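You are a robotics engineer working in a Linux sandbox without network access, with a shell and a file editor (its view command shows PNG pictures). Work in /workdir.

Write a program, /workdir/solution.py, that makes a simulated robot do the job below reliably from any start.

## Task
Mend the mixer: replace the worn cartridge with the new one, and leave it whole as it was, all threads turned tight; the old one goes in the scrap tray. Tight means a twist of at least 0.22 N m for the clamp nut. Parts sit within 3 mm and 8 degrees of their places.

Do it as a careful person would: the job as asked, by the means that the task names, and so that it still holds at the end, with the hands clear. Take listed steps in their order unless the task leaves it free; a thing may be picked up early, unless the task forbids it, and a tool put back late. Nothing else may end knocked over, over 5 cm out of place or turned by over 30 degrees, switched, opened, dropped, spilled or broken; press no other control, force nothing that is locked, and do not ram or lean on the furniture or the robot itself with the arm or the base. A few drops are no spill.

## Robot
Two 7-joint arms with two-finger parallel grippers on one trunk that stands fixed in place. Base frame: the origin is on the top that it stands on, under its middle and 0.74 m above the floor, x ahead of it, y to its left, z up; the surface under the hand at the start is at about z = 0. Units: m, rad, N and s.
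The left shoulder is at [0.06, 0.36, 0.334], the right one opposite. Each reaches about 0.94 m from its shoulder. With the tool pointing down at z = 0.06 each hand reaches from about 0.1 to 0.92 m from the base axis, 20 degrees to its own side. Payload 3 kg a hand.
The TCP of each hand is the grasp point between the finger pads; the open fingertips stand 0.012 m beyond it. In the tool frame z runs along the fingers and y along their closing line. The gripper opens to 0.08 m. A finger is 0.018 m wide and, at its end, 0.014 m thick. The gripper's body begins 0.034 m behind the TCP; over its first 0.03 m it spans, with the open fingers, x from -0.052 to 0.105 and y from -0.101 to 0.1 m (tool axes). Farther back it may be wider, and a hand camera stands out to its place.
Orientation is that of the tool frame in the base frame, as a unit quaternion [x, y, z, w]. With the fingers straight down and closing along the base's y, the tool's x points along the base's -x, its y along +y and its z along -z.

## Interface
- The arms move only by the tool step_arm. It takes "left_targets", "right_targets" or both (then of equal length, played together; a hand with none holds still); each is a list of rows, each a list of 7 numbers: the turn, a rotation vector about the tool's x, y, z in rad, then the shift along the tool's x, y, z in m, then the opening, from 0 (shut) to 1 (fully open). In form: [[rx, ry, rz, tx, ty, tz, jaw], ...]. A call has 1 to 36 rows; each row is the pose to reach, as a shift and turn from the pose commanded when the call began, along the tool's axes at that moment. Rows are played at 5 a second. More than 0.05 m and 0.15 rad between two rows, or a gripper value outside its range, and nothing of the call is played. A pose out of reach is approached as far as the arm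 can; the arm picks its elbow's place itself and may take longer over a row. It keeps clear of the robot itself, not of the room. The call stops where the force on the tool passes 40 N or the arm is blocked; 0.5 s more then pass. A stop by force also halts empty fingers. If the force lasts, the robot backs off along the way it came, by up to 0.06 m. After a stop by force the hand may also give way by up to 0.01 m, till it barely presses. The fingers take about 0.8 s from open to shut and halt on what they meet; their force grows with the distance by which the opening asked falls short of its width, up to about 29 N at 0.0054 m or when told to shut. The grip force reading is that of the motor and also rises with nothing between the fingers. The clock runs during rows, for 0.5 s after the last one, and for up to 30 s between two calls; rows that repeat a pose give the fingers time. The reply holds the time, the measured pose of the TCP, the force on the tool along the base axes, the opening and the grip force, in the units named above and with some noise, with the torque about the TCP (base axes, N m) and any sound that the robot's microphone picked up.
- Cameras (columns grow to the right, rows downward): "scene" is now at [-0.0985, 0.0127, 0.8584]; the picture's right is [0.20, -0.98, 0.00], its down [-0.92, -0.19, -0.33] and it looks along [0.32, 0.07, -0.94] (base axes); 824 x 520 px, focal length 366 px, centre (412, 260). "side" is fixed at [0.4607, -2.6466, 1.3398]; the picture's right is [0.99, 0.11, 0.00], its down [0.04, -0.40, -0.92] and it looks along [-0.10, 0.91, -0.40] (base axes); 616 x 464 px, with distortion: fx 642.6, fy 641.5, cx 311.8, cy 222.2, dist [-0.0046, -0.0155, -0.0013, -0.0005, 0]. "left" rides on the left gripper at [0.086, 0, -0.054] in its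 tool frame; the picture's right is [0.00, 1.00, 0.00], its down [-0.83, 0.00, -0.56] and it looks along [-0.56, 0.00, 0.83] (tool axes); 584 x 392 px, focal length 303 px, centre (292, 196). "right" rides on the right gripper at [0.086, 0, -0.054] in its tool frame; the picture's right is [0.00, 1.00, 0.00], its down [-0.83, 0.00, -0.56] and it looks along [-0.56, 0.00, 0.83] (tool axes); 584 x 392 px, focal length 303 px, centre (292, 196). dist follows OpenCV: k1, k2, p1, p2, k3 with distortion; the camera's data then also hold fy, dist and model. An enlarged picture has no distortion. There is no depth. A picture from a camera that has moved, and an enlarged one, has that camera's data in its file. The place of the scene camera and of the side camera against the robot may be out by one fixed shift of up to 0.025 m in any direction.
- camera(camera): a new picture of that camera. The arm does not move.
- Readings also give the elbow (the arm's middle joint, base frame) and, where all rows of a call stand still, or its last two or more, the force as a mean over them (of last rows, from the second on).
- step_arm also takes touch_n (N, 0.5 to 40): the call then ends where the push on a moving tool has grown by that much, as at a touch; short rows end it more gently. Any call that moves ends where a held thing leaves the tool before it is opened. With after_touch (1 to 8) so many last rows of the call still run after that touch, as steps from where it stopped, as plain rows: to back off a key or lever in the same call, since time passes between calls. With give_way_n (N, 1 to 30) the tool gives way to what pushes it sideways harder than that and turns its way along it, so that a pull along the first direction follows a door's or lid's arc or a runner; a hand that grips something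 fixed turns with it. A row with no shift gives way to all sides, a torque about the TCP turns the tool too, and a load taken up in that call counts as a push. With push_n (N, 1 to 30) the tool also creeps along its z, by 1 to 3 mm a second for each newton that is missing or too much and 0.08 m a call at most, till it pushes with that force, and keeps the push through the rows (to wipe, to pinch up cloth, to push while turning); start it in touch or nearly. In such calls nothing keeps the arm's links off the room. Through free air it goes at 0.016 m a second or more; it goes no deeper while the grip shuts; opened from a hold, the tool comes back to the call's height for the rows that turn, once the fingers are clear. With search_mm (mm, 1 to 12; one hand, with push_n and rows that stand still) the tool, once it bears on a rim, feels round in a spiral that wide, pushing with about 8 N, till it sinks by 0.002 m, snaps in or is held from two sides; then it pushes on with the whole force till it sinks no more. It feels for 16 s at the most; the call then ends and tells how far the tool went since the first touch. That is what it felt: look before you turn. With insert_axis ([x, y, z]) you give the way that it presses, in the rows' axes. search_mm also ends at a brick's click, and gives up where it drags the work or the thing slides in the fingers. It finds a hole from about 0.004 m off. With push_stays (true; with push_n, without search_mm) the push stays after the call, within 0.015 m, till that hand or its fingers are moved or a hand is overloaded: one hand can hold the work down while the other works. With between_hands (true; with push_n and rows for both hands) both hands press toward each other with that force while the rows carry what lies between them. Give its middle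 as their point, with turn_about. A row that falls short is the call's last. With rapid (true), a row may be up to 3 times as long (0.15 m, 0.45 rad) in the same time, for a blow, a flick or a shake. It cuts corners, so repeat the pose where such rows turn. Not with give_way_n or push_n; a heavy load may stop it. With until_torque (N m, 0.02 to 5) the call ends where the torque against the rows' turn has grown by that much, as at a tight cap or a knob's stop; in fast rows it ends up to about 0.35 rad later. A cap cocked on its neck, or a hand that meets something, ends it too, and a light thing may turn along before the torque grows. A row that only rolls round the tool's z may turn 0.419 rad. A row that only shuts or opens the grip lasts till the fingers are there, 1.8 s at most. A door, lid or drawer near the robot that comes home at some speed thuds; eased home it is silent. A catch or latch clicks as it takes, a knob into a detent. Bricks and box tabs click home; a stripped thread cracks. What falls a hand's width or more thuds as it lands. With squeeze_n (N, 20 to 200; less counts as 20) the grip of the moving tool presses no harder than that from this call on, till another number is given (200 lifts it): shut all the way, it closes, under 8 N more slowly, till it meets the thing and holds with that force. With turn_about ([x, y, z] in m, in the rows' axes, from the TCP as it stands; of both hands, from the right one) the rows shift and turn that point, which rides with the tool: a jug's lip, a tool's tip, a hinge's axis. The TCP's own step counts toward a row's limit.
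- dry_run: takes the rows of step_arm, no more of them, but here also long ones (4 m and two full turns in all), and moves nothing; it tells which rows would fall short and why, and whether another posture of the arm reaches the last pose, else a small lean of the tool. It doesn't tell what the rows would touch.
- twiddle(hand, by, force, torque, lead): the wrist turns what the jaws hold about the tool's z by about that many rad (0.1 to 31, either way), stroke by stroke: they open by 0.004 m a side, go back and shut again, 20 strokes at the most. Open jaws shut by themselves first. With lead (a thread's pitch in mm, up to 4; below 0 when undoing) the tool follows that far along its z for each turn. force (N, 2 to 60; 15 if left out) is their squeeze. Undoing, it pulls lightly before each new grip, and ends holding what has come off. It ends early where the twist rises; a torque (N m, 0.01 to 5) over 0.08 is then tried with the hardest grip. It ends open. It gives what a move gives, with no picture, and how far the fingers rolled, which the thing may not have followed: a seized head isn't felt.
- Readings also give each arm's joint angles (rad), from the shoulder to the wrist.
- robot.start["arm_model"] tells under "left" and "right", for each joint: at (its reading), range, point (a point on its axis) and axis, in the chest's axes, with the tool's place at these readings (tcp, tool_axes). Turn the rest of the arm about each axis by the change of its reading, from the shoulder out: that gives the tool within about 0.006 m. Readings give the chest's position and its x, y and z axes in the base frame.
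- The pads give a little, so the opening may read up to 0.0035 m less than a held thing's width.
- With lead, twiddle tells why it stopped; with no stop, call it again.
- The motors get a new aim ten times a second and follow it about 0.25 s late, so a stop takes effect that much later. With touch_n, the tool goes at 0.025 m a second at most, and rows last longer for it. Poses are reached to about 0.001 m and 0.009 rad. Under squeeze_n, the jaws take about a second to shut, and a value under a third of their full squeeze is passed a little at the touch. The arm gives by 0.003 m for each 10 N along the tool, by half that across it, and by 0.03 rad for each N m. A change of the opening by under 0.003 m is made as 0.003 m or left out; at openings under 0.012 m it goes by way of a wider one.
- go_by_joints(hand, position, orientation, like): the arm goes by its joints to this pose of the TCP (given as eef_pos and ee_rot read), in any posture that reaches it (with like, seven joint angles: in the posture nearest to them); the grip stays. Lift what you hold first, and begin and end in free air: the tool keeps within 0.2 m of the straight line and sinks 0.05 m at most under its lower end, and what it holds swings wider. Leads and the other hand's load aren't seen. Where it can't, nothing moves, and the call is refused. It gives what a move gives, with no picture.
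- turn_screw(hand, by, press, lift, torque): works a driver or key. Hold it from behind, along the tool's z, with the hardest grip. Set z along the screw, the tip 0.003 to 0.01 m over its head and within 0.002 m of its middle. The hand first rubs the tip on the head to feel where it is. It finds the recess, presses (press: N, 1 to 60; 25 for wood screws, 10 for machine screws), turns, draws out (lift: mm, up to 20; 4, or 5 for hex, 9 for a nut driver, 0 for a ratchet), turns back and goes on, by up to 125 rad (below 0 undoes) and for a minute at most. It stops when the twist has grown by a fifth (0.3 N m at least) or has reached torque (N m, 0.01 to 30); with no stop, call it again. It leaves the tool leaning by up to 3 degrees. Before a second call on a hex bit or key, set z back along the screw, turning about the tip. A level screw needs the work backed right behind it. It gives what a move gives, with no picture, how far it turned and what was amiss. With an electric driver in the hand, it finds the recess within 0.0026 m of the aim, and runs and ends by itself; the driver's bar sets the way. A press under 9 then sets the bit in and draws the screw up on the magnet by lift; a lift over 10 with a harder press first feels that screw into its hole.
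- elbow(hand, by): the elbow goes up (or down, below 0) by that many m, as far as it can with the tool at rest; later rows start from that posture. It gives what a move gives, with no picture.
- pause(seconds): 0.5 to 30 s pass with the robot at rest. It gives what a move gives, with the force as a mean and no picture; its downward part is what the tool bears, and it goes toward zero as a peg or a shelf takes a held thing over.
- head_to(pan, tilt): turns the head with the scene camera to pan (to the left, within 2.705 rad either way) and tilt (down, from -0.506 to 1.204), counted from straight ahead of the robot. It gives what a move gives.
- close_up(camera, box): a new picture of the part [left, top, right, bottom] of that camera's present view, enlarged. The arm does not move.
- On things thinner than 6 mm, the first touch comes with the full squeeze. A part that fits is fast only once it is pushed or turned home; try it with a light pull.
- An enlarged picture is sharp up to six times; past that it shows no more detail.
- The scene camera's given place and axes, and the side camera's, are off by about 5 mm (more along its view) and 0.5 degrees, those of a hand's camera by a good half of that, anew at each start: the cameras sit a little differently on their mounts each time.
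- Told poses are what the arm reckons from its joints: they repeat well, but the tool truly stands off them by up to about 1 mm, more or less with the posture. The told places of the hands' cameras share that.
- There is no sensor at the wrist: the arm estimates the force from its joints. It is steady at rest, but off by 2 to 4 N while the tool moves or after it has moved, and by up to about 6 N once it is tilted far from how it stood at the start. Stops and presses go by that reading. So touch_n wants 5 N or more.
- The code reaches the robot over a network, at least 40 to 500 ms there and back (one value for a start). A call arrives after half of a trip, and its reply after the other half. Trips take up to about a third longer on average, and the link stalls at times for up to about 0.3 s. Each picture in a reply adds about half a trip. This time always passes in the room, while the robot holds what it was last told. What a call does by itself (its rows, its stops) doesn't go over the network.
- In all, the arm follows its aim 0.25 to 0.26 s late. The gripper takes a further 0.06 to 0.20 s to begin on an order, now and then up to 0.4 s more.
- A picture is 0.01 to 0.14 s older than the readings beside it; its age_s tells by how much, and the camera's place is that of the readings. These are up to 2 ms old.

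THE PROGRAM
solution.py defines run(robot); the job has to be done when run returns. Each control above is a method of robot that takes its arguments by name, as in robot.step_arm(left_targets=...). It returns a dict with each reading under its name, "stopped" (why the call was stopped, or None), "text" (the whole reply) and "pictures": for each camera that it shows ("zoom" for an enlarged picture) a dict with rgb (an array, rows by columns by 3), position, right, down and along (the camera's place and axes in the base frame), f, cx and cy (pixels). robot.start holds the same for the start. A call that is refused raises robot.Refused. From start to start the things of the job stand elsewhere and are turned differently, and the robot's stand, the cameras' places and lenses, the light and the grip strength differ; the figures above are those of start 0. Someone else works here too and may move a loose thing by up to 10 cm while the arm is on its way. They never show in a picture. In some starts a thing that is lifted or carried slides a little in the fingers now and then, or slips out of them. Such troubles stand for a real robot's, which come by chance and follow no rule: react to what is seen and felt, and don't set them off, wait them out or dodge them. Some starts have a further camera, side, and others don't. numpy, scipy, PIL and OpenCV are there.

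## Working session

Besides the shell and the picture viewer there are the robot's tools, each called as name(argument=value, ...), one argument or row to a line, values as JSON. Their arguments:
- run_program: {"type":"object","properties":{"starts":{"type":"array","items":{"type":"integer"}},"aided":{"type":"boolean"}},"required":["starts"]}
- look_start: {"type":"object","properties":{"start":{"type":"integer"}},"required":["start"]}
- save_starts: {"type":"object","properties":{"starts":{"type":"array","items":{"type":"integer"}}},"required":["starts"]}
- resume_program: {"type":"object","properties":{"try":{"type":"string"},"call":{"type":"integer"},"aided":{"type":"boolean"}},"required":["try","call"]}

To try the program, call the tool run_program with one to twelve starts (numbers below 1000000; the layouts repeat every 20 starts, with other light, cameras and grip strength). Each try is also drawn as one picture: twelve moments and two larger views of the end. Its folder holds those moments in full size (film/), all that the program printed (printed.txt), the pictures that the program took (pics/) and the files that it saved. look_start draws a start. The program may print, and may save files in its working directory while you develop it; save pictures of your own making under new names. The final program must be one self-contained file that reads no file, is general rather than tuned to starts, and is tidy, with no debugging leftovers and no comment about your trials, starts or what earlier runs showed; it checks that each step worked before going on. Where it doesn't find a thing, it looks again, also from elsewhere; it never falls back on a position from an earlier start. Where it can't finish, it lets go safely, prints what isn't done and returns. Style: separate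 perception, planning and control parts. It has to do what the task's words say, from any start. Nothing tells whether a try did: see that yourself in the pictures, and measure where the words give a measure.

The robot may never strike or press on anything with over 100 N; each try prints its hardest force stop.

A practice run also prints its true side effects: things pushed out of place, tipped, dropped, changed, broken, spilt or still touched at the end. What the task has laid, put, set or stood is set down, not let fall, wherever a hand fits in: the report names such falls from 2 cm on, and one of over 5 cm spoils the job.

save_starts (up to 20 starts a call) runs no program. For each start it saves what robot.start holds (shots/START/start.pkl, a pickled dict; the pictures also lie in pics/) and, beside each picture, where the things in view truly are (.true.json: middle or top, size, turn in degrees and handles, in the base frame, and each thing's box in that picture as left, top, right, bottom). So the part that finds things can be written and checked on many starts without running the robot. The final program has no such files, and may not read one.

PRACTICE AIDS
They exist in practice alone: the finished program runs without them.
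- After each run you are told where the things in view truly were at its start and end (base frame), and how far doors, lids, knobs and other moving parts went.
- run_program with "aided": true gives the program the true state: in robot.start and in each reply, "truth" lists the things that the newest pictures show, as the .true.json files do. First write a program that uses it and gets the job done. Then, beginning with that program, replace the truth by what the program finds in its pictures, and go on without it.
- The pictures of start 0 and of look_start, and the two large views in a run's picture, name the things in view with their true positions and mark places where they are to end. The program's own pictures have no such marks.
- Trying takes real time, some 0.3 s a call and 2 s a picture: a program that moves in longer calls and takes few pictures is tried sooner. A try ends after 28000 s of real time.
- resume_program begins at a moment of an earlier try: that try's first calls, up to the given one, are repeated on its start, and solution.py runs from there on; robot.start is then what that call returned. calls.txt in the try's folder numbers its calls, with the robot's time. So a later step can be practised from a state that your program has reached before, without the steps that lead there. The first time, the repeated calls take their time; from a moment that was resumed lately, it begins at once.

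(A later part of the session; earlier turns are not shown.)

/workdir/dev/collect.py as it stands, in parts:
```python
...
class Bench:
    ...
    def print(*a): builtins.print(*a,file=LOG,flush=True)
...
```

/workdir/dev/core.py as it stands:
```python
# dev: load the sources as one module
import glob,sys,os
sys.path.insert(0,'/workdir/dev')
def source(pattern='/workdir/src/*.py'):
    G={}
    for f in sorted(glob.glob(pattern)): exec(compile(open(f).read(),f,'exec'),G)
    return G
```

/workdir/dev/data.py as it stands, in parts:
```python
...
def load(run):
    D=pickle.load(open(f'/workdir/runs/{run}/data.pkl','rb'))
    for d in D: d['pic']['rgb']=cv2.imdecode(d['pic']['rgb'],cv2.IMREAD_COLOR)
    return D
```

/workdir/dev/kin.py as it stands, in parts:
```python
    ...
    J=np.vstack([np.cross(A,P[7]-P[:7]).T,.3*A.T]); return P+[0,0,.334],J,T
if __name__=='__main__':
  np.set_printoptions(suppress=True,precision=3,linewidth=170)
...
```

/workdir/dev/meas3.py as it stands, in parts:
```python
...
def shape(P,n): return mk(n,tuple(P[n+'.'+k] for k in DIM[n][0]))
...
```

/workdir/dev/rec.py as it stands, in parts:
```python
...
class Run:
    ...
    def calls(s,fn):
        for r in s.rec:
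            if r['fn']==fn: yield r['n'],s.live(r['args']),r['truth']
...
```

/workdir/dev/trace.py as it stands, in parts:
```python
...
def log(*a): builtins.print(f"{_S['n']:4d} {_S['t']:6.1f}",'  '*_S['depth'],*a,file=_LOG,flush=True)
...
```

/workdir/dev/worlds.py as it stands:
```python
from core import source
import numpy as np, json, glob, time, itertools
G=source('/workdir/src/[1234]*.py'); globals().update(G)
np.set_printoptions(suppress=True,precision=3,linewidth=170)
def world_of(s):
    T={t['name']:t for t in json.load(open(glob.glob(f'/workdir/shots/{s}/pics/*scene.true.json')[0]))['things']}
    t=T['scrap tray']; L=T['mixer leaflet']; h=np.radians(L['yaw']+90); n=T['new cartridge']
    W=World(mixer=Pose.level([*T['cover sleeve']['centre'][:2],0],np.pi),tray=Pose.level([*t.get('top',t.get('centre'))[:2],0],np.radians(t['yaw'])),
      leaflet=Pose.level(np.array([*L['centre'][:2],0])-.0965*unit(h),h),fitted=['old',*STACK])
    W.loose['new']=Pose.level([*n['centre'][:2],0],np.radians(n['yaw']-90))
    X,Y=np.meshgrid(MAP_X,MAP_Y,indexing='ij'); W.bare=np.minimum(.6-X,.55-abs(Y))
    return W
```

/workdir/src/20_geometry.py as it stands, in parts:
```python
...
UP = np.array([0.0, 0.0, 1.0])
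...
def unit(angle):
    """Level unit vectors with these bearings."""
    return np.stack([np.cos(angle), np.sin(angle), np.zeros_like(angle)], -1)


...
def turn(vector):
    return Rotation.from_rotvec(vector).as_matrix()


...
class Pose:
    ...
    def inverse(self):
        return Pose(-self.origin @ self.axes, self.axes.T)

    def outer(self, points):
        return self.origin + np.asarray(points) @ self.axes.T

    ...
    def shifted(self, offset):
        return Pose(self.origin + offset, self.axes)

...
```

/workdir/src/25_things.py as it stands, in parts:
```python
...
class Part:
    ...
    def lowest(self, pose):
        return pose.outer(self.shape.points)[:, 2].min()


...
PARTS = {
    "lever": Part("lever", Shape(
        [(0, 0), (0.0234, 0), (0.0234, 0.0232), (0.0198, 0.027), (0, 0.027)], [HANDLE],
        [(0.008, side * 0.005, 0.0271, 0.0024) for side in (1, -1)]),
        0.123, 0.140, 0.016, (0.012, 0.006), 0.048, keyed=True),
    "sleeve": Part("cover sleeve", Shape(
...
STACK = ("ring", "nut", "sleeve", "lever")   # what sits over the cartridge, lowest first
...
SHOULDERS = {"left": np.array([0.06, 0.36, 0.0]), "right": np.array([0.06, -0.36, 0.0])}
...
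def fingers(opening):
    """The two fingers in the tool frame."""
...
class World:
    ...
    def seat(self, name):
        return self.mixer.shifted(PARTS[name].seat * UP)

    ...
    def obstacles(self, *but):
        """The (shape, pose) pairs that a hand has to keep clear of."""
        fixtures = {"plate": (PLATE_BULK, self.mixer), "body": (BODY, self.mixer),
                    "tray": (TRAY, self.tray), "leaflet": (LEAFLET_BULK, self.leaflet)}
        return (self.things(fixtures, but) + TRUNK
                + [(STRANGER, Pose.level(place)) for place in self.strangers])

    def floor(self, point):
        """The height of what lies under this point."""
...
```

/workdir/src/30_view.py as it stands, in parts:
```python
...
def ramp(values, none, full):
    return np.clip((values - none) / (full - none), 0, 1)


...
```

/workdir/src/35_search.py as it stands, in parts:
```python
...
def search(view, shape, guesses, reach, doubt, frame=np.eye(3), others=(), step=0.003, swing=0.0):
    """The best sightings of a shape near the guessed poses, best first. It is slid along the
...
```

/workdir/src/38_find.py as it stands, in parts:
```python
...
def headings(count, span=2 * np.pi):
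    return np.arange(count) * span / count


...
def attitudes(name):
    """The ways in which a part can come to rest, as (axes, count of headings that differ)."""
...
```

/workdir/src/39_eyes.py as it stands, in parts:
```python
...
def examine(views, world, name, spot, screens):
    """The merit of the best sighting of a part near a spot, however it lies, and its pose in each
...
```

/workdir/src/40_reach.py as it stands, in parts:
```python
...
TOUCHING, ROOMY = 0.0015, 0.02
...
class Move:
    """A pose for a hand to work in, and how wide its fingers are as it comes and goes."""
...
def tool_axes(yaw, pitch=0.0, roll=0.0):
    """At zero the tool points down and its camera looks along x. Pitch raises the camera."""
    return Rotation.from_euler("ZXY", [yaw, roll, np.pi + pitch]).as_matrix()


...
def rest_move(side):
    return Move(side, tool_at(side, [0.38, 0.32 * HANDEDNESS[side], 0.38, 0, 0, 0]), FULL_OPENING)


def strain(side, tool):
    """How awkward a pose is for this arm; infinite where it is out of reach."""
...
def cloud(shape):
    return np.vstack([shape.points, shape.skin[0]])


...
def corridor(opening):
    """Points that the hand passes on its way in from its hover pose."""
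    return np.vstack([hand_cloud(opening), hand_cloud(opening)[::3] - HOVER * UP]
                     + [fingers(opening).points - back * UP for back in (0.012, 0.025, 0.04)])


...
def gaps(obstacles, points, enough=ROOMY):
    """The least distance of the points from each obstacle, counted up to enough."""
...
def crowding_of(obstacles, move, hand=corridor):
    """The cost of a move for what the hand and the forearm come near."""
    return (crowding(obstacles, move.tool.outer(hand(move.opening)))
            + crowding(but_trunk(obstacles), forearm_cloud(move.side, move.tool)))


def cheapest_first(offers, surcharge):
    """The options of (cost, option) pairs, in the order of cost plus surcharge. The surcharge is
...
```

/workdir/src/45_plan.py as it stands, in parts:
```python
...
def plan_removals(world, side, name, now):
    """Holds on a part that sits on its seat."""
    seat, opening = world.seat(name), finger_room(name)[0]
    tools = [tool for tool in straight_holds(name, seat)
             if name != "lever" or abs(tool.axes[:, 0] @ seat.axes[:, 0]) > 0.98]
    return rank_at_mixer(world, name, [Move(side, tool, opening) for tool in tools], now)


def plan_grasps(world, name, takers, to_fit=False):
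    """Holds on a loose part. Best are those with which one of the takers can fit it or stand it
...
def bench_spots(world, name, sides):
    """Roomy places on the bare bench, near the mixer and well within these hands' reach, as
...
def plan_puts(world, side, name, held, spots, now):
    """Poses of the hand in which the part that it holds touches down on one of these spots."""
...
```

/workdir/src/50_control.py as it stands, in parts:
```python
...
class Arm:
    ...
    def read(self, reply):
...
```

View /tmp/o.png

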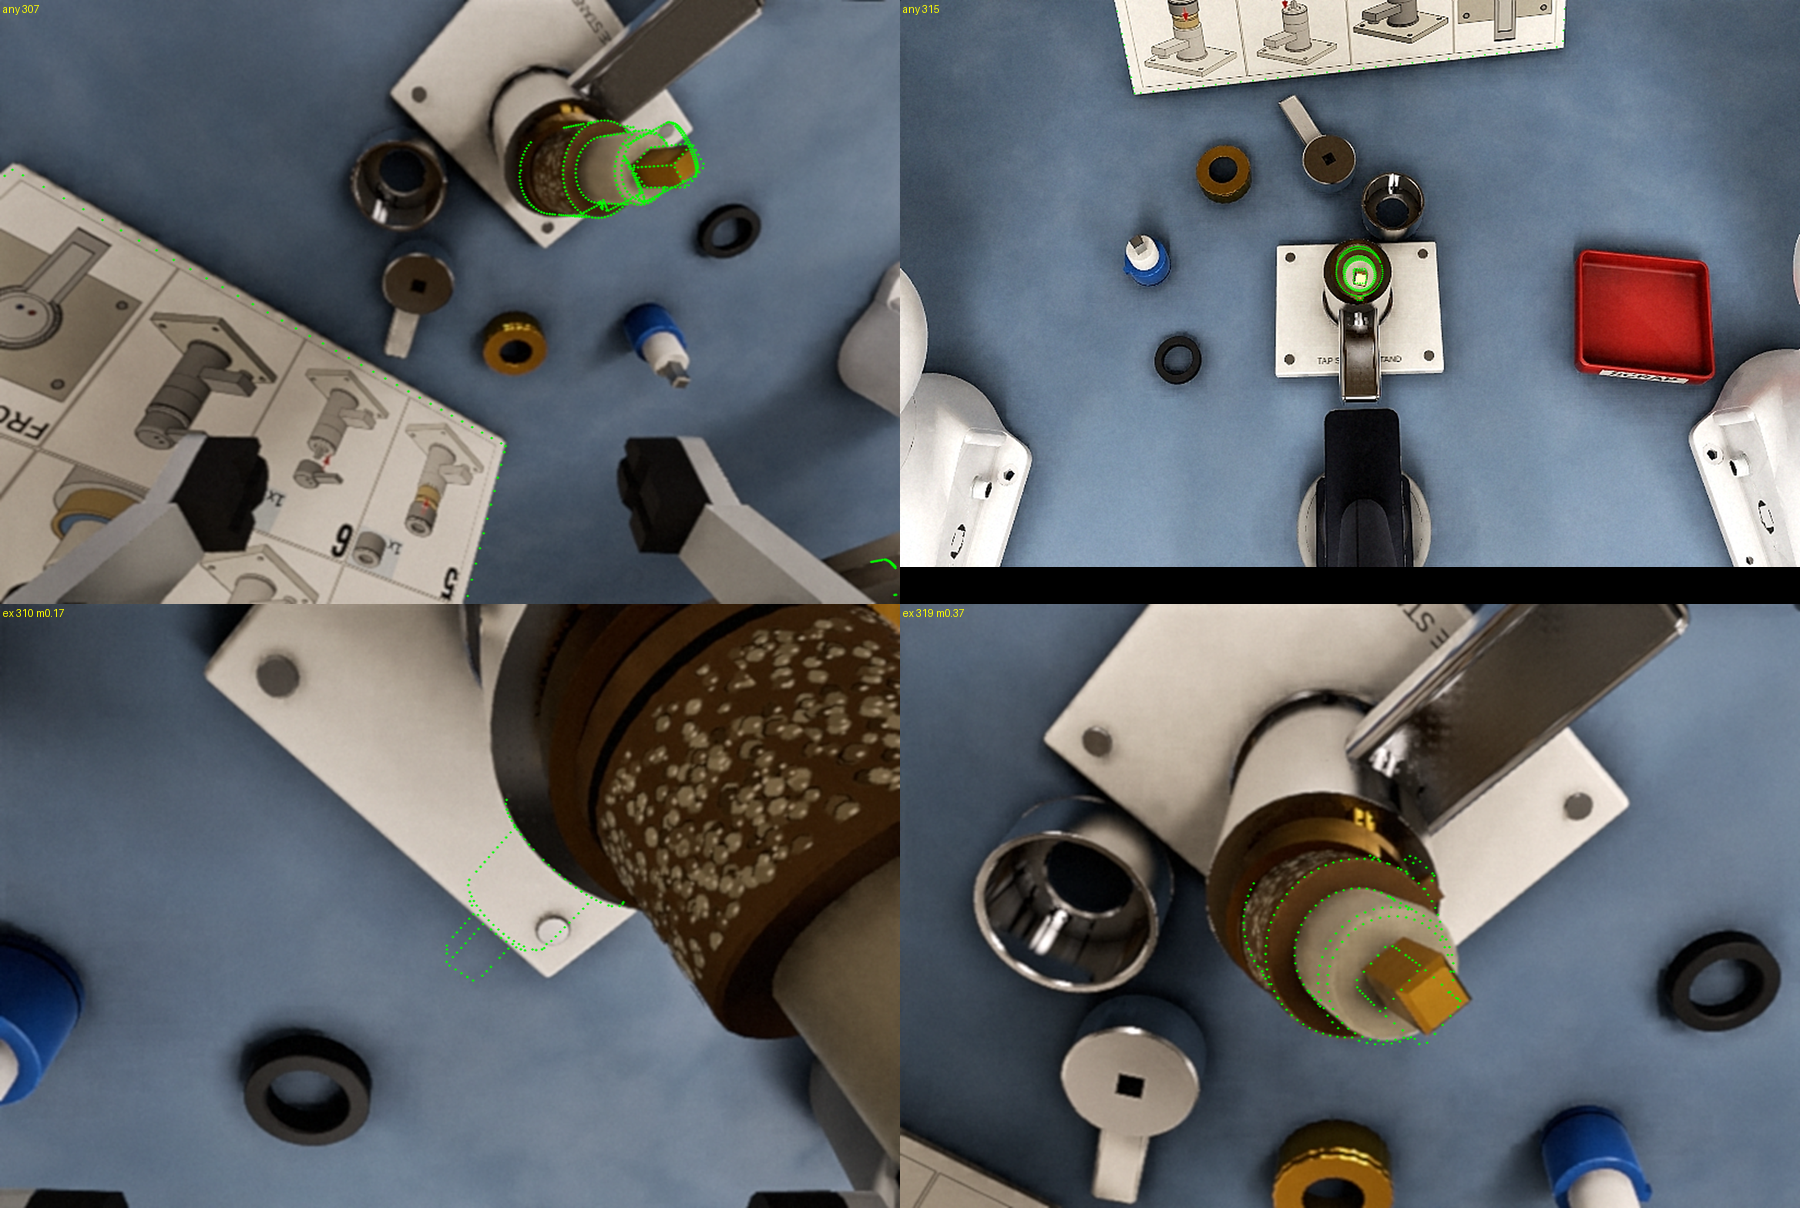

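```bash
cd /workdir/dev && python - <<'E'
from rec import *
import time
r=Run('025_start7'); k=0; V=[]
for n,a,truth in r.calls('examine'):
    views,w,name,spot,scr=a
    if name!='old' or np.linalg.norm((spot-w.mixer.origin)[:2])>.03: continue
    t=time.time(); m,p=examine(*a); p=p[-1]
    print(n,len(views),views[-1].camera.origin*1000,f"m{m:.2f} foot {p.origin*1000} mid {(p.outer(PARTS[name].shape.middle)*1000)} t{np.degrees(p.tilt):.0f}",truth['old'].get('centre'),truth['old']['tilt'],f'{time.time()-t:.1f}s'); k+=1
    if k>9: break
E
```

```text
319 1 [113.6 -60.1 264.7] m0.37 foot [183.2   1.   92.7] mid [168.5  -0.1 124.7] t22 [0.168, -0.001, 0.126] 26 1.6s
322 2 [232.2 -57.6 274.8] m0.49 foot [184.8   0.7  94.3] mid [167.9   0.2 125.3] t26 [0.168, -0.001, 0.126] 26 1.7s
328 1 [171.8 -89.5 264.9] m0.45 foot [187.6  -2.   93.1] mid [168.3   1.1 122.5] t31 [0.168, -0.001, 0.126] 26 1.6s
378 1 [175.7 -90.1 264.1] m0.44 foot [187.6  -2.4  93.3] mid [168.1   0.9 122.5] t31 [0.168, -0.001, 0.126] 26 1.5s
390 1 [174.4 -91.  264.4] m0.44 foot [187.4  -2.5  93. ] mid [168.    0.7 122.3] t31 [0.168, -0.001, 0.126] 26 1.4s
437 1 [112.5 -59.3 263.3] m0.40 foot [185.9  -2.4  94.5] mid [167.9  -0.2 124.8] t28 [0.168, -0.001, 0.126] 26 1.5s
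440 2 [232.9 -58.4 275.3] m0.51 foot [184.9   0.7  93.7] mid [168.    0.1 124.7] t26 [0.168, -0.001, 0.126] 26 1.6s
446 1 [171.7 -89.4 264.3] m0.44 foot [187.7  -2.4  92.9] mid [168.3   0.8 122.2] t31 [0.168, -0.001, 0.126] 26 1.3s
484 1 [139.3 -81.8 263.8] m0.32 foot [182.3   2.   92.4] mid [168.   -0.  124.6] t22 [0.168, -0.001, 0.126] 26 1.3s
496 1 [174.3 -90.2 264.6] m0.45 foot [187.6  -2.1  93.2] mid [168.2   1.2 122.5] t31 [0.168, -0.001, 0.126] 26 1.4s
```

```bash
cd /workdir/dev && cat > fallen.py <<'E'
from worlds import *
import pickle,os,collections,sys
def parked(s):
    f=f'/tmp/park{s}.pkl'; W=world_of(s)
    if os.path.exists(f): P=pickle.load(open(f,'rb'))
    else:
        P={}; V=world_of(s); now=rest_move('right').tool
        for n in STACK[::-1]:
            m=next(plan_removals(V,'right',n,now)); held=m.tool.inverse()@V.seat(n); V.fitted.remove(n)
            p=next(plan_puts(V,'right',n,held,bench_spots(V,n,{'right'}),m.tool)); V.loose[n]=p.tool@held; now=p.tool
            P[n]=(V.loose[n].origin,V.loose[n].axes)
        pickle.dump(P,open(f,'wb'))
    return W,{n:Pose(*v) for n,v in P.items()}
def case(seed):
    rng=np.random.default_rng(seed); s=int(rng.integers(20)); W,P=parked(s)
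    n=['lever','sleeve','nut','ring','old','new'][rng.integers(6)]
    order=['new',*STACK]
    if n=='old': W.fitted=[]; W.loose.update(P)
    else:
        k=order.index(n); W.fitted=order[:k]; W.loose.pop('new'); W.loose.update({m:P[m] for m in order[k+1:]}); W.loose['old']=W.tray.shifted(.004*UP)
    A=attitudes(n); ai=rng.choice(len(A),p={'lever':[.35,.35,.15,.15],'old':[.1,.9],'new':[.1,.9],'ring':[.8,.2]}.get(n,[.35,.3,.35]))
    ob=W.obstacles(); sh=PARTS[n].shape
    def free(p): return gaps(ob,p.outer(cloud(sh))+.0002*UP).min()>0
    while True:
        spot=W.mixer.origin+rng.uniform(.04,.22)*unit(rng.uniform(0,6.3)); p=Pose(np.zeros(3),turn(rng.uniform(0,6.3)*UP)@A[ai][0]); mid=p.outer(sh.middle)
        p=p.shifted([spot[0]-mid[0],spot[1]-mid[1],W.floor(spot)-PARTS[n].lowest(p)])
        if free(p): break
    if rng.random()<.6:
        d=unit(rng.uniform(0,6.3))
        if n!='lever' and 1<p.tilt<2: d=np.cross(UP,p.axes[:,2])*rng.choice([-1,1])
        for k in range(int(rng.uniform(0,.15)/.002)):
            q=p.shifted(.002*d)
            if not free(q) or W.floor(q.outer(sh.middle))!=W.floor(p.outer(sh.middle)): break
            p=q
    W.loose[n]=p
    return s,W,n,ai
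names={id(v.shape):k for k,v in PARTS.items()}; names.update({id(v):k for k,v in G.items() if isinstance(v,Shape)})
def near(W,n):
    ob=W.obstacles(n); g=gaps(ob,W.loose[n].outer(cloud(PARTS[n].shape)),.035); return ' '.join(f"{names[id(ob[i][0])][:7]}{g[i]*1000:.0f}" for i in np.argsort(g) if g[i]<.035)
E
cat > t_fall.py <<'E'
from fallen import *
bad=0; N=range(int(sys.argv[1]),int(sys.argv[2]))
for seed in N:
    s,W,n,ai=case(seed)
    g=next(plan_grasps(W,n,['right'],n!='old'),None)
    if g is None: bad+=1; print(seed,s,n,ai,(W.loose[n].outer(PARTS[n].shape.middle)*1000).round(),near(W,n),flush=True)
print(bad,'of',len(N))
E
export OMP_NUM_THREADS=1; python -c "
from fallen import *
for s in range(20): parked(s)"; (python t_fall.py 0 150 > /tmp/a.txt &  python t_fall.py 150 300 > /tmp/b.txt; wait); cat /tmp/a.txt /tmp/b.txt
```

```text
0 17 ring 0 [329. 155.  15.] PLATE_B0 BODY2
7 18 ring 1 [309. 278.  18.] sleeve3
12 12 sleeve 2 [299. 156.  37.] PLATE_B-0 BODY1 new20 nut35
14 3 old 1 [252. -90.  19.] TRAY4 PLATE_B32
16 10 ring 0 [256. 189.  15.] PLATE_B0 BODY2
17 14 new 1 [132. 265.  19.] ARM_COL1
19 11 nut 2 [365. 133.  24.] PLATE_B9 LEAFLET25
21 6 old 1 [ 89. 199.  19.] 
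25 10 lever 0 [332. 204.  25.] PLATE_B0 BODY7
37 3 old 1 [219.   1.  29.] PLATE_B0 BODY2
40 11 old 1 [ 78. 130.  19.] sleeve8
42 1 old 1 [ 258. -101.   19.] LEAFLET0 sleeve20
51 7 new 1 [  35. -105.   19.] MAST28
57 1 old 1 [120. 129.  29.] PLATE_B0 BODY12
59 15 ring 1 [175. 198.  28.] PLATE_B0 BODY25
66 18 new 1 [389. 201.  19.] LEAFLET-0
67 15 nut 0 [174. 325.  11.] ARM_COL0
70 12 nut 2 [414.  79.  24.] LEAFLET0
75 13 sleeve 0 [189. 194.  16.] PLATE_B3 BODY27
76 11 old 1 [195.  71.  19.] PLATE_B4 lever21 BODY23
77 1 old 1 [233.  53.  29.] PLATE_B-0 sleeve10 BODY26
78 14 nut 2 [210. 263.  24.] PLATE_B31
81 1 nut 0 [ 95. 139.  11.] PLATE_B1 BODY35
90 13 nut 2 [198. 204.  24.] PLATE_B0 BODY27
93 19 new 1 [169.  48.  19.] nut0 PLATE_B19
97 2 old 1 [244.   6.  19.] PLATE_B1 TRAY9
101 6 new 1 [131.   0.  19.] 
103 11 sleeve 0 [324.  66.  26.] PLATE_B0 BODY0 new28
109 11 ring 1 [159. 302.  18.] ARM_COL0
111 9 lever 0 [301. -55.  25.] PLATE_B0 BODY1 new34
113 5 lever 0 [232.  57.  25.] PLATE_B0 BODY4
115 12 old 1 [247.  68.  29.] PLATE_B-0 BODY2
119 8 new 1 [345. 188.  19.] nut5 lever19
122 17 old 1 [277. 238.  19.] PLATE_B-0 BODY29
125 9 new 1 [ 309. -191.   19.] TRAY1 nut28
127 10 lever 0 [452. 125.  15.] LEAFLET1
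128 14 ring 0 [200. 208.   5.] PLATE_B0
134 15 new 1 [209. 188.  29.] PLATE_B-0 BODY1
135 9 ring 0 [200. -35.   5.] PLATE_B0
141 7 old 1 [27. 85. 19.] MAST1
147 1 new 1 [272. 148.  19.] LEAFLET22 PLATE_B24 lever31
148 1 ring 0 [101. -53.   5.] TRAY5
42 of 150
154 6 ring 0 [229.  91.  15.] PLATE_B0 BODY9
156 19 lever 0 [443. -70.  15.] LEAFLET1
158 8 new 1 [327. -70.  29.] PLATE_B0 LEAFLET26
159 17 old 1 [255. 234.  19.] PLATE_B-0
166 18 old 1 [ 37. 234.  19.] ARM_COL0
171 15 lever 2 [187. 306.  18.] ARM_COL1 PLATE_B32
181 13 old 1 [227. 240.  19.] PLATE_B5
182 15 lever 0 [162. 254.  15.] ARM_COL4 PLATE_B12
183 19 new 1 [426.  79.  19.] LEAFLET4
191 2 new 1 [235. 134.  29.] PLATE_B0 BODY10
194 18 new 1 [212. 300.  19.] sleeve25
196 5 new 1 [319. 120.  29.] PLATE_B0 BODY1
197 18 new 1 [227. -40.  19.] TRAY0 PLATE_B32
199 8 old 1 [249.  98.  19.] PLATE_B13 sleeve15 lever23 new30
200 0 ring 0 [302.  41.  15.] PLATE_B0 BODY0
204 14 ring 1 [309. 238.  18.] PLATE_B0
206 10 new 1 [449.  20.  19.] LEAFLET0 TRAY9
208 17 new 1 [273. -58.  19.] lever5 TRAY16
210 5 old 1 [186. 142.  19.] PLATE_B6 BODY30
219 2 old 1 [468.  88.  19.] LEAFLET9
223 6 new 1 [174. 264.  19.] ARM_COL28
226 17 old 1 [351.   7.  19.] lever1 LEAFLET27
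228 13 ring 0 [172. 337.   5.] ARM_COL1
233 1 lever 1 [126. 121.  25.] PLATE_B1 BODY14
234 9 old 1 [254.  86.  19.] PLATE_B1 lever33
235 13 nut 0 [332. 167.  21.] PLATE_B0 BODY3
238 13 nut 2 [106.  32.  24.] 
240 17 ring 0 [285. 202.  15.] PLATE_B0 BODY7
244 19 lever 1 [241.  19.  25.] PLATE_B0 BODY8 new34
251 1 ring 1 [147. 130.  28.] PLATE_B0 BODY0 new30
255 3 old 1 [ 76. -40.  19.] MAST18
262 14 new 1 [237. 221.  29.] PLATE_B0
263 16 nut 0 [220. -18.  21.] PLATE_B0 BODY14
272 2 nut 1 [156. 269.  11.] ARM_COL13
281 10 nut 2 [245. 212.  34.] PLATE_B-0 BODY22
283 2 old 1 [91. 91. 19.] ring4
287 18 new 1 [161. 132.  19.] PLATE_B23 BODY31
294 2 ring 0 [215. 190.   5.] PLATE_B1
296 1 ring 0 [90. 88.  5.] PLATE_B11
297 3 lever 0 [180.  80.  25.] PLATE_B0 BODY17
298 9 ring 0 [244. -26.  15.] PLATE_B0 BODY1
299 16 old 1 [236. -28.  29.] PLATE_B-0 BODY0
42 of 150
```

```bash
cd /workdir && python - <<'E'
import glob,re,numpy as np
for d in sorted(glob.glob('runs/0[12][0-9]_*')):
    try: L=open(d+'/log.txt').read().split('\n')
    except: continue
    mx=None
    for i,l in enumerate(L):
        m=re.search(r'mixer \[([^\]]*)\]',l)
        if m and 'calibrate' in l and mx is None: mx=np.array(m[1].split(),float)
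        if 'DROPPED' in l or ('left the tool' in l and 'step_arm' in l) or 'is not in the hand' in l:
            at=re.search(r'\[([^\]]*)\]',l); nxt=next((x for x in L[i:i+60] if re.search(r'= inspect at',x)),''); nm=next((x for x in L[i:i+60] if re.search(r'> (inspect|hunt)',x)),'')
            nm=re.search(r'> \w+ (\w+)',nm); p=re.search(r'at\[([^\]]*)\] tilt (\d+)',nxt)
            a=np.array(at[1].split(),float) if at and ',' not in at[1] else None
            if mx is None: continue
            print(d[5:],'drop' if 'DROPPED' in l else 'SLIP',nm and nm[1],'from r%.0f z%.0f'%(np.linalg.norm((a-mx)[:2]),a[2]) if a is not None else '', 'to r%.0f z%.0f tilt %s moved %.0f'%(np.linalg.norm((np.array(p[1].split(),float)-mx)[:2]),float(p[1].split()[2]),p[2],np.linalg.norm((np.array(p[1].split(),float)-a)[:2]) if a is not None else -1) if p else '?')
E
```

```text
021_start0 SLIP nut from r169 z62 to r172 z0 tilt 0 moved 4
021_start1 SLIP ring from r331 z313 to r347 z0 tilt 0 moved 31
022_start15 SLIP nut from r2 z167 ?
022_start18 SLIP lever from r155 z94 to r172 z0 tilt 0 moved 26
024_start1 SLIP sleeve from r183 z185 to r231 z24 tilt 70 moved 81
025_start0 drop lever from r160 z182 to r153 z-0 tilt 0 moved 17
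025_start0 drop sleeve from r160 z154 to r133 z0 tilt 1 moved 28
025_start0 drop nut from r31 z180 to r1 z96 tilt 1 moved 31
025_start0 drop ring from r124 z168 to r78 z-0 tilt 0 moved 46
025_start0 drop old from r100 z165 to r61 z17 tilt 90 moved 46
025_start0 drop new from r10 z163 to r119 z18 tilt 90 moved 110
025_start3 drop nut from r159 z95 to r132 z-0 tilt 1 moved 29
025_start3 drop lever from r88 z182 to r123 z-0 tilt 0 moved 35
025_start4 drop lever from r152 z180 to r236 z34 tilt 122 moved 128
025_start4 drop sleeve from r100 z184 to r92 z33 tilt 179 moved 10
025_start4 drop nut from r99 z180 to r421 z24 tilt 90 moved 340
025_start4 drop ring from r99 z168 to r132 z18 tilt 90 moved 36
025_start4 drop old from r157 z163 to r159 z18 tilt 91 moved 4
025_start5 drop sleeve from r56 z183 to r1 z89 tilt 0 moved 56
025_start5 drop ring from r141 z168 to r147 z-0 tilt 1 moved 6
025_start5 drop new from r21 z165 to r227 z17 tilt 90 moved 217
025_start5 drop new from r122 z135 to r132 z17 tilt 89 moved 15
025_start5 drop nut from r2 z169 to r3 z114 tilt 41 moved 5
025_start5 drop sleeve from r29 z184 to r257 z32 tilt 179 moved 229
025_start6 drop lever from r48 z181 to r1 z125 tilt 1 moved 48
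025_start6 drop lever from r145 z97 to r186 z27 tilt 176 moved 82
025_start6 drop ring from r83 z168 to r99 z0 tilt 0 moved 103
025_start6 drop old from r196 z148 ?
025_start7 drop lever from r78 z183 to r127 z27 tilt 178 moved 54
025_start7 drop sleeve from r107 z183 to r87 z33 tilt 180 moved 20
025_start7 drop nut from r42 z181 to r0 z96 tilt 2 moved 42
025_start7 drop ring from r145 z120 to r159 z-0 tilt 1 moved 14
025_start7 drop old from r57 z163 ?
```

```bash
cd /workdir/dev && cat > t_shove.py <<'E'
from fallen import *
from functools import partial
SHOVE=0.05
def cramp(world,name,pose):
    """How hemmed in a part is."""
    ob=world.obstacles(name); pts=pose.outer(PARTS[name].shape.points[::4])
    tall=np.array([ .12 if (p.outer(s.points)[:,2].max()>.06) else .04 for s,p in ob])
    g=gaps(ob,pts,.12); return np.sum(ramp(g,tall,0.0)**2)
def plan_shoves(world,name):
    shape,pose=PARTS[name].shape,world.loose[name]; pts=pose.outer(cloud(shape)); ob=world.obstacles(name); offers=[]
    middle=pose.outer(shape.middle); lifted=pts[::3]+0.002*UP; now=gaps(ob,lifted); c0=cramp(world,name,pose)
    for way in unit(headings(24)):
        for length in (SHOVE,SHOVE/2):
            swept=np.vstack([lifted+s*length*way for s in (.25,.5,.75,1)])
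            if (gaps(ob,swept)>=np.minimum(now,0.002)-0.001).all(): break
        else: continue
        gain=cramp(world,name,pose.shifted(length*way))-c0
        for yaw in headings(16):
          for pitch in (0,-.25,.4,.8):
            axes=tool_axes(yaw,pitch); tips=fingers(0.0).points@axes.T
            for lift in (0.004,0.013):
                z=pts[:,2].min()+lift
                if z>pts[:,2].max()-.004: continue
                tip=tips+[*middle[:2],z-tips[:,2].min()]; low=tip[tip[:,2]<pts[:,2].max()+.002]
                side_=np.cross(UP,way); lane=pts[np.abs((pts-middle)@side_)<.03]
                back=((low-middle)@way).max()-((lane-middle)@way).min()+0.004
                tool=Pose(np.array([*middle[:2],z-tips[:,2].min()])-back*way,axes)
                for side in SHOULDERS:
                    st=max(strain(side,tool),strain(side,tool.shifted(length*way)))
                    if st<np.inf: offers.append((gain+.1*abs(pitch)+5*lift+st+.1*(side=='left'),(Move(side,tool,0.0),length*way)))
    def sur(o):
        m,shift=o
        c=crowding_of(ob,m)
        if c==np.inf or gaps([(shape,pose)],m.tool.outer(corridor(0.0)))[0]<TOUCHING: return np.inf
        return .3*(c+sum(crowding_of(ob,replace(m,tool=m.tool.shifted(s*shift)),hand_cloud) for s in (.5,1.1)))
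    return cheapest_first(offers,sur)
if __name__=='__main__':
  for line in open(sys.argv[1]):
    if ' of ' in line: continue
    seed=int(line.split()[0]); s,W,n,ai=case(seed); out=''; t0=time.time()
    for k in range(4):
        o=next(plan_shoves(W,n),None)
        if o is None: out+='X'; break
        p=W.loose[n].shifted(o[1]); p=p.shifted((W.floor(p.outer(PARTS[n].shape.middle))-PARTS[n].lowest(p))*UP); W.loose[n]=p; out+='s'
        if next(plan_grasps(W,n,['right'],n!='old'),None): out+='G'; break
    print(out.ljust(5),f'{time.time()-t0:.0f}s',line.strip(),flush=True)
E
export OMP_NUM_THREADS=1; (timeout 560 python t_shove.py /tmp/a.txt > /tmp/a2.txt &  timeout 560 python t_shove.py /tmp/b.txt > /tmp/b2.txt; wait); cat /tmp/a2.txt /tmp/b2.txt | awk '{print $1}' | sort | uniq -c;  cat /tmp/a2.txt /tmp/b2.txt | grep -v "G  "
```

```text
     38 X
     18 sG
     13 sX
      4 ssX
      5 sssG
      5 ssss
      1 ssssG
X     2s 0 17 ring 0 [329. 155.  15.] PLATE_B0 BODY2
X     1s 16 10 ring 0 [256. 189.  15.] PLATE_B0 BODY2
X     1s 17 14 new 1 [132. 265.  19.] ARM_COL1
ssX   11s 19 11 nut 2 [365. 133.  24.] PLATE_B9 LEAFLET25
ssX   11s 37 3 old 1 [219.   1.  29.] PLATE_B0 BODY2
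X     3s 42 1 old 1 [ 258. -101.   19.] LEAFLET0 sleeve20
X     3s 57 1 old 1 [120. 129.  29.] PLATE_B0 BODY12
X     3s 59 15 ring 1 [175. 198.  28.] PLATE_B0 BODY25
X     3s 66 18 new 1 [389. 201.  19.] LEAFLET-0
X     1s 67 15 nut 0 [174. 325.  11.] ARM_COL0
X     3s 70 12 nut 2 [414.  79.  24.] LEAFLET0
X     2s 75 13 sleeve 0 [189. 194.  16.] PLATE_B3 BODY27
sX    8s 77 1 old 1 [233.  53.  29.] PLATE_B-0 sleeve10 BODY26
sX    6s 78 14 nut 2 [210. 263.  24.] PLATE_B31
X     2s 81 1 nut 0 [ 95. 139.  11.] PLATE_B1 BODY35
X     2s 90 13 nut 2 [198. 204.  24.] PLATE_B0 BODY27
sX    4s 97 2 old 1 [244.   6.  19.] PLATE_B1 TRAY9
X     4s 103 11 sleeve 0 [324.  66.  26.] PLATE_B0 BODY0 new28
X     1s 109 11 ring 1 [159. 302.  18.] ARM_COL0
sX    8s 111 9 lever 0 [301. -55.  25.] PLATE_B0 BODY1 new34
sX    6s 115 12 old 1 [247.  68.  29.] PLATE_B-0 BODY2
sX    5s 122 17 old 1 [277. 238.  19.] PLATE_B-0 BODY29
X     3s 127 10 lever 0 [452. 125.  15.] LEAFLET1
X     1s 128 14 ring 0 [200. 208.   5.] PLATE_B0
X     2s 134 15 new 1 [209. 188.  29.] PLATE_B-0 BODY1
X     2s 135 9 ring 0 [200. -35.   5.] PLATE_B0
X     2s 141 7 old 1 [27. 85. 19.] MAST1
sX    6s 147 1 new 1 [272. 148.  19.] LEAFLET22 PLATE_B24 lever31
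X     1s 148 1 ring 0 [101. -53.   5.] TRAY5
X     2s 154 6 ring 0 [229.  91.  15.] PLATE_B0 BODY9
X     2s 159 17 old 1 [255. 234.  19.] PLATE_B-0
X     1s 166 18 old 1 [ 37. 234.  19.] ARM_COL0
X     1s 171 15 lever 2 [187. 306.  18.] ARM_COL1 PLATE_B32
X     2s 181 13 old 1 [227. 240.  19.] PLATE_B5
X     1s 182 15 lever 0 [162. 254.  15.] ARM_COL4 PLATE_B12
ssss  9s 183 19 new 1 [426.  79.  19.] LEAFLET4
X     3s 191 2 new 1 [235. 134.  29.] PLATE_B0 BODY10
ssss  11s 199 8 old 1 [249.  98.  19.] PLATE_B13 sleeve15 lever23 new30
X     2s 200 0 ring 0 [302.  41.  15.] PLATE_B0 BODY0
X     1s 206 10 new 1 [449.  20.  19.] LEAFLET0 TRAY9
X     2s 210 5 old 1 [186. 142.  19.] PLATE_B6 BODY30
ssss  14s 219 2 old 1 [468.  88.  19.] LEAFLET9
ssss  5s 223 6 new 1 [174. 264.  19.] ARM_COL28
X     1s 228 13 ring 0 [172. 337.   5.] ARM_COL1
X     3s 233 1 lever 1 [126. 121.  25.] PLATE_B1 BODY14
ssss  9s 234 9 old 1 [254.  86.  19.] PLATE_B1 lever33
ssssG 29s 235 13 nut 0 [332. 167.  21.] PLATE_B0 BODY3
ssX   8s 238 13 nut 2 [106.  32.  24.]
X     1s 240 17 ring 0 [285. 202.  15.] PLATE_B0 BODY7
X     3s 244 19 lever 1 [241.  19.  25.] PLATE_B0 BODY8 new34
X     2s 251 1 ring 1 [147. 130.  28.] PLATE_B0 BODY0 new30
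sX    5s 255 3 old 1 [ 76. -40.  19.] MAST18
sX    4s 262 14 new 1 [237. 221.  29.] PLATE_B0
X     4s 263 16 nut 0 [220. -18.  21.] PLATE_B0 BODY14
sX    6s 272 2 nut 1 [156. 269.  11.] ARM_COL13
sX    5s 281 10 nut 2 [245. 212.  34.] PLATE_B-0 BODY22
ssX   7s 283 2 old 1 [91. 91. 19.] ring4
X     1s 296 1 ring 0 [90. 88.  5.] PLATE_B11
sX    9s 297 3 lever 0 [180.  80.  25.] PLATE_B0 BODY17
X     2s 298 9 ring 0 [244. -26.  15.] PLATE_B0 BODY1
sX    9s 299 16 old 1 [236. -28.  29.] PLATE_B-0 BODY0
```

```bash
cd /workdir/dev && cat > t_drag.py <<'E'
from fallen import *
from t_shove import cramp
def plan_drags(world,name):
    shape,pose=PARTS[name].shape,world.loose[name]; pts=pose.outer(cloud(shape)); ob=world.obstacles(name); offers=[]
    top=pts[pts[:,2]>pts[:,2].max()-(0.0015 if name!='lever' else .008)]; lifted=pts[::3]+0.002*UP; now=gaps(ob,lifted); c0=cramp(world,name,pose)
    for way in unit(headings(16)):
        for length in (.08,.05,.025):
            swept=np.vstack([lifted+s*length*way for s in (.1,.25,.5,.75,1)])
            if (gaps(ob,swept)>=np.minimum(now,0.002)-0.001).all(): break
        else: continue
        gain=cramp(world,name,pose.shifted(length*way))-c0
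        if gain>-.05: continue
        lead=top[np.argmax(top@way)]; mid=np.r_[top.mean(0)[:2],top[:,2].max()]
        for share in (0,.5,1.):
          at=mid+share*(lead-mid)
          for yaw in headings(16):
            for pitch in (0,-.25,-.45,.4,.8,1.1):
                axes=tool_axes(yaw,pitch); tips=fingers(0.0).points@axes.T
                low=tips[tips[:,2]<tips[:,2].min()+.001].mean(0); tool=Pose(at-low,axes)
                for side in SHOULDERS:
                    st=max(strain(side,tool),strain(side,tool.shifted(length*way)))
                    if st<np.inf: offers.append((gain+.1*abs(pitch)+.2*share+st+.1*(side=='left'),(Move(side,tool,0.0),length*way)))
    def sur(o):
        m,shift=o
        c=crowding_of(ob,m)
        if c==np.inf: return c
        return .3*(c+sum(crowding_of(ob,replace(m,tool=m.tool.shifted(s*shift)),hand_cloud) for s in (.5,1.0)))
    return cheapest_first(offers,sur)
if __name__=='__main__':
  for line in open(sys.argv[1]):
    if ' of ' in line: continue
    seed=int(line.split()[0]); s,W,n,ai=case(seed); out=''; t0=time.time()
    for k in range(3):
        o=next(plan_drags(W,n),None)
        if o is None: out+='X'; break
        p=W.loose[n].shifted(o[1]); p=p.shifted((W.floor(p.outer(PARTS[n].shape.middle))-PARTS[n].lowest(p))*UP); W.loose[n]=p; out+='s'
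        if next(plan_grasps(W,n,['right'],n!='old'),None): out+='G'; break
    print(out.ljust(5),f'{time.time()-t0:.0f}s',line.strip(),'mixer',W.mixer.origin[:2]*1000,flush=True)
E
export OMP_NUM_THREADS=1; (timeout 560 python t_drag.py /tmp/a.txt > /tmp/a3.txt &  timeout 560 python t_drag.py /tmp/b.txt > /tmp/b3.txt; wait); cat /tmp/a3.txt /tmp/b3.txt | awk '{print $1}' | sort | uniq -c;  cat /tmp/a3.txt /tmp/b3.txt | grep -v "G  "
```

```text
     10 X
     58 sG
      4 sX
     10 ssG
      2 sssG
X     4s 0 17 ring 0 [329. 155.  15.] PLATE_B0 BODY2 mixer [282. 150.]
X     1s 17 14 new 1 [132. 265.  19.] ARM_COL1 mixer [282. 150.]
sX    3s 77 1 old 1 [233.  53.  29.] PLATE_B-0 sleeve10 BODY26 mixer [182. 100.]
X     2s 81 1 nut 0 [ 95. 139.  11.] PLATE_B1 BODY35 mixer [182. 100.]
X     2s 128 14 ring 0 [200. 208.   5.] PLATE_B0 mixer [282. 150.]
sX    1s 147 1 new 1 [272. 148.  19.] LEAFLET22 PLATE_B24 lever31 mixer [182. 100.]
X     0s 183 19 new 1 [426.  79.  19.] LEAFLET4 mixer [282.   0.]
sX    1s 191 2 new 1 [235. 134.  29.] PLATE_B0 BODY10 mixer [282. 100.]
X     0s 206 10 new 1 [449.  20.  19.] LEAFLET0 TRAY9 mixer [282. 150.]
X     3s 233 1 lever 1 [126. 121.  25.] PLATE_B1 BODY14 mixer [182. 100.]
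sX    1s 234 9 old 1 [254.  86.  19.] PLATE_B1 lever33 mixer [282.   0.]
X     4s 244 19 lever 1 [241.  19.  25.] PLATE_B0 BODY8 new34 mixer [282.   0.]
X     3s 251 1 ring 1 [147. 130.  28.] PLATE_B0 BODY0 new30 mixer [182. 100.]
X     3s 296 1 ring 0 [90. 88.  5.] PLATE_B11 mixer [182. 100.]
```

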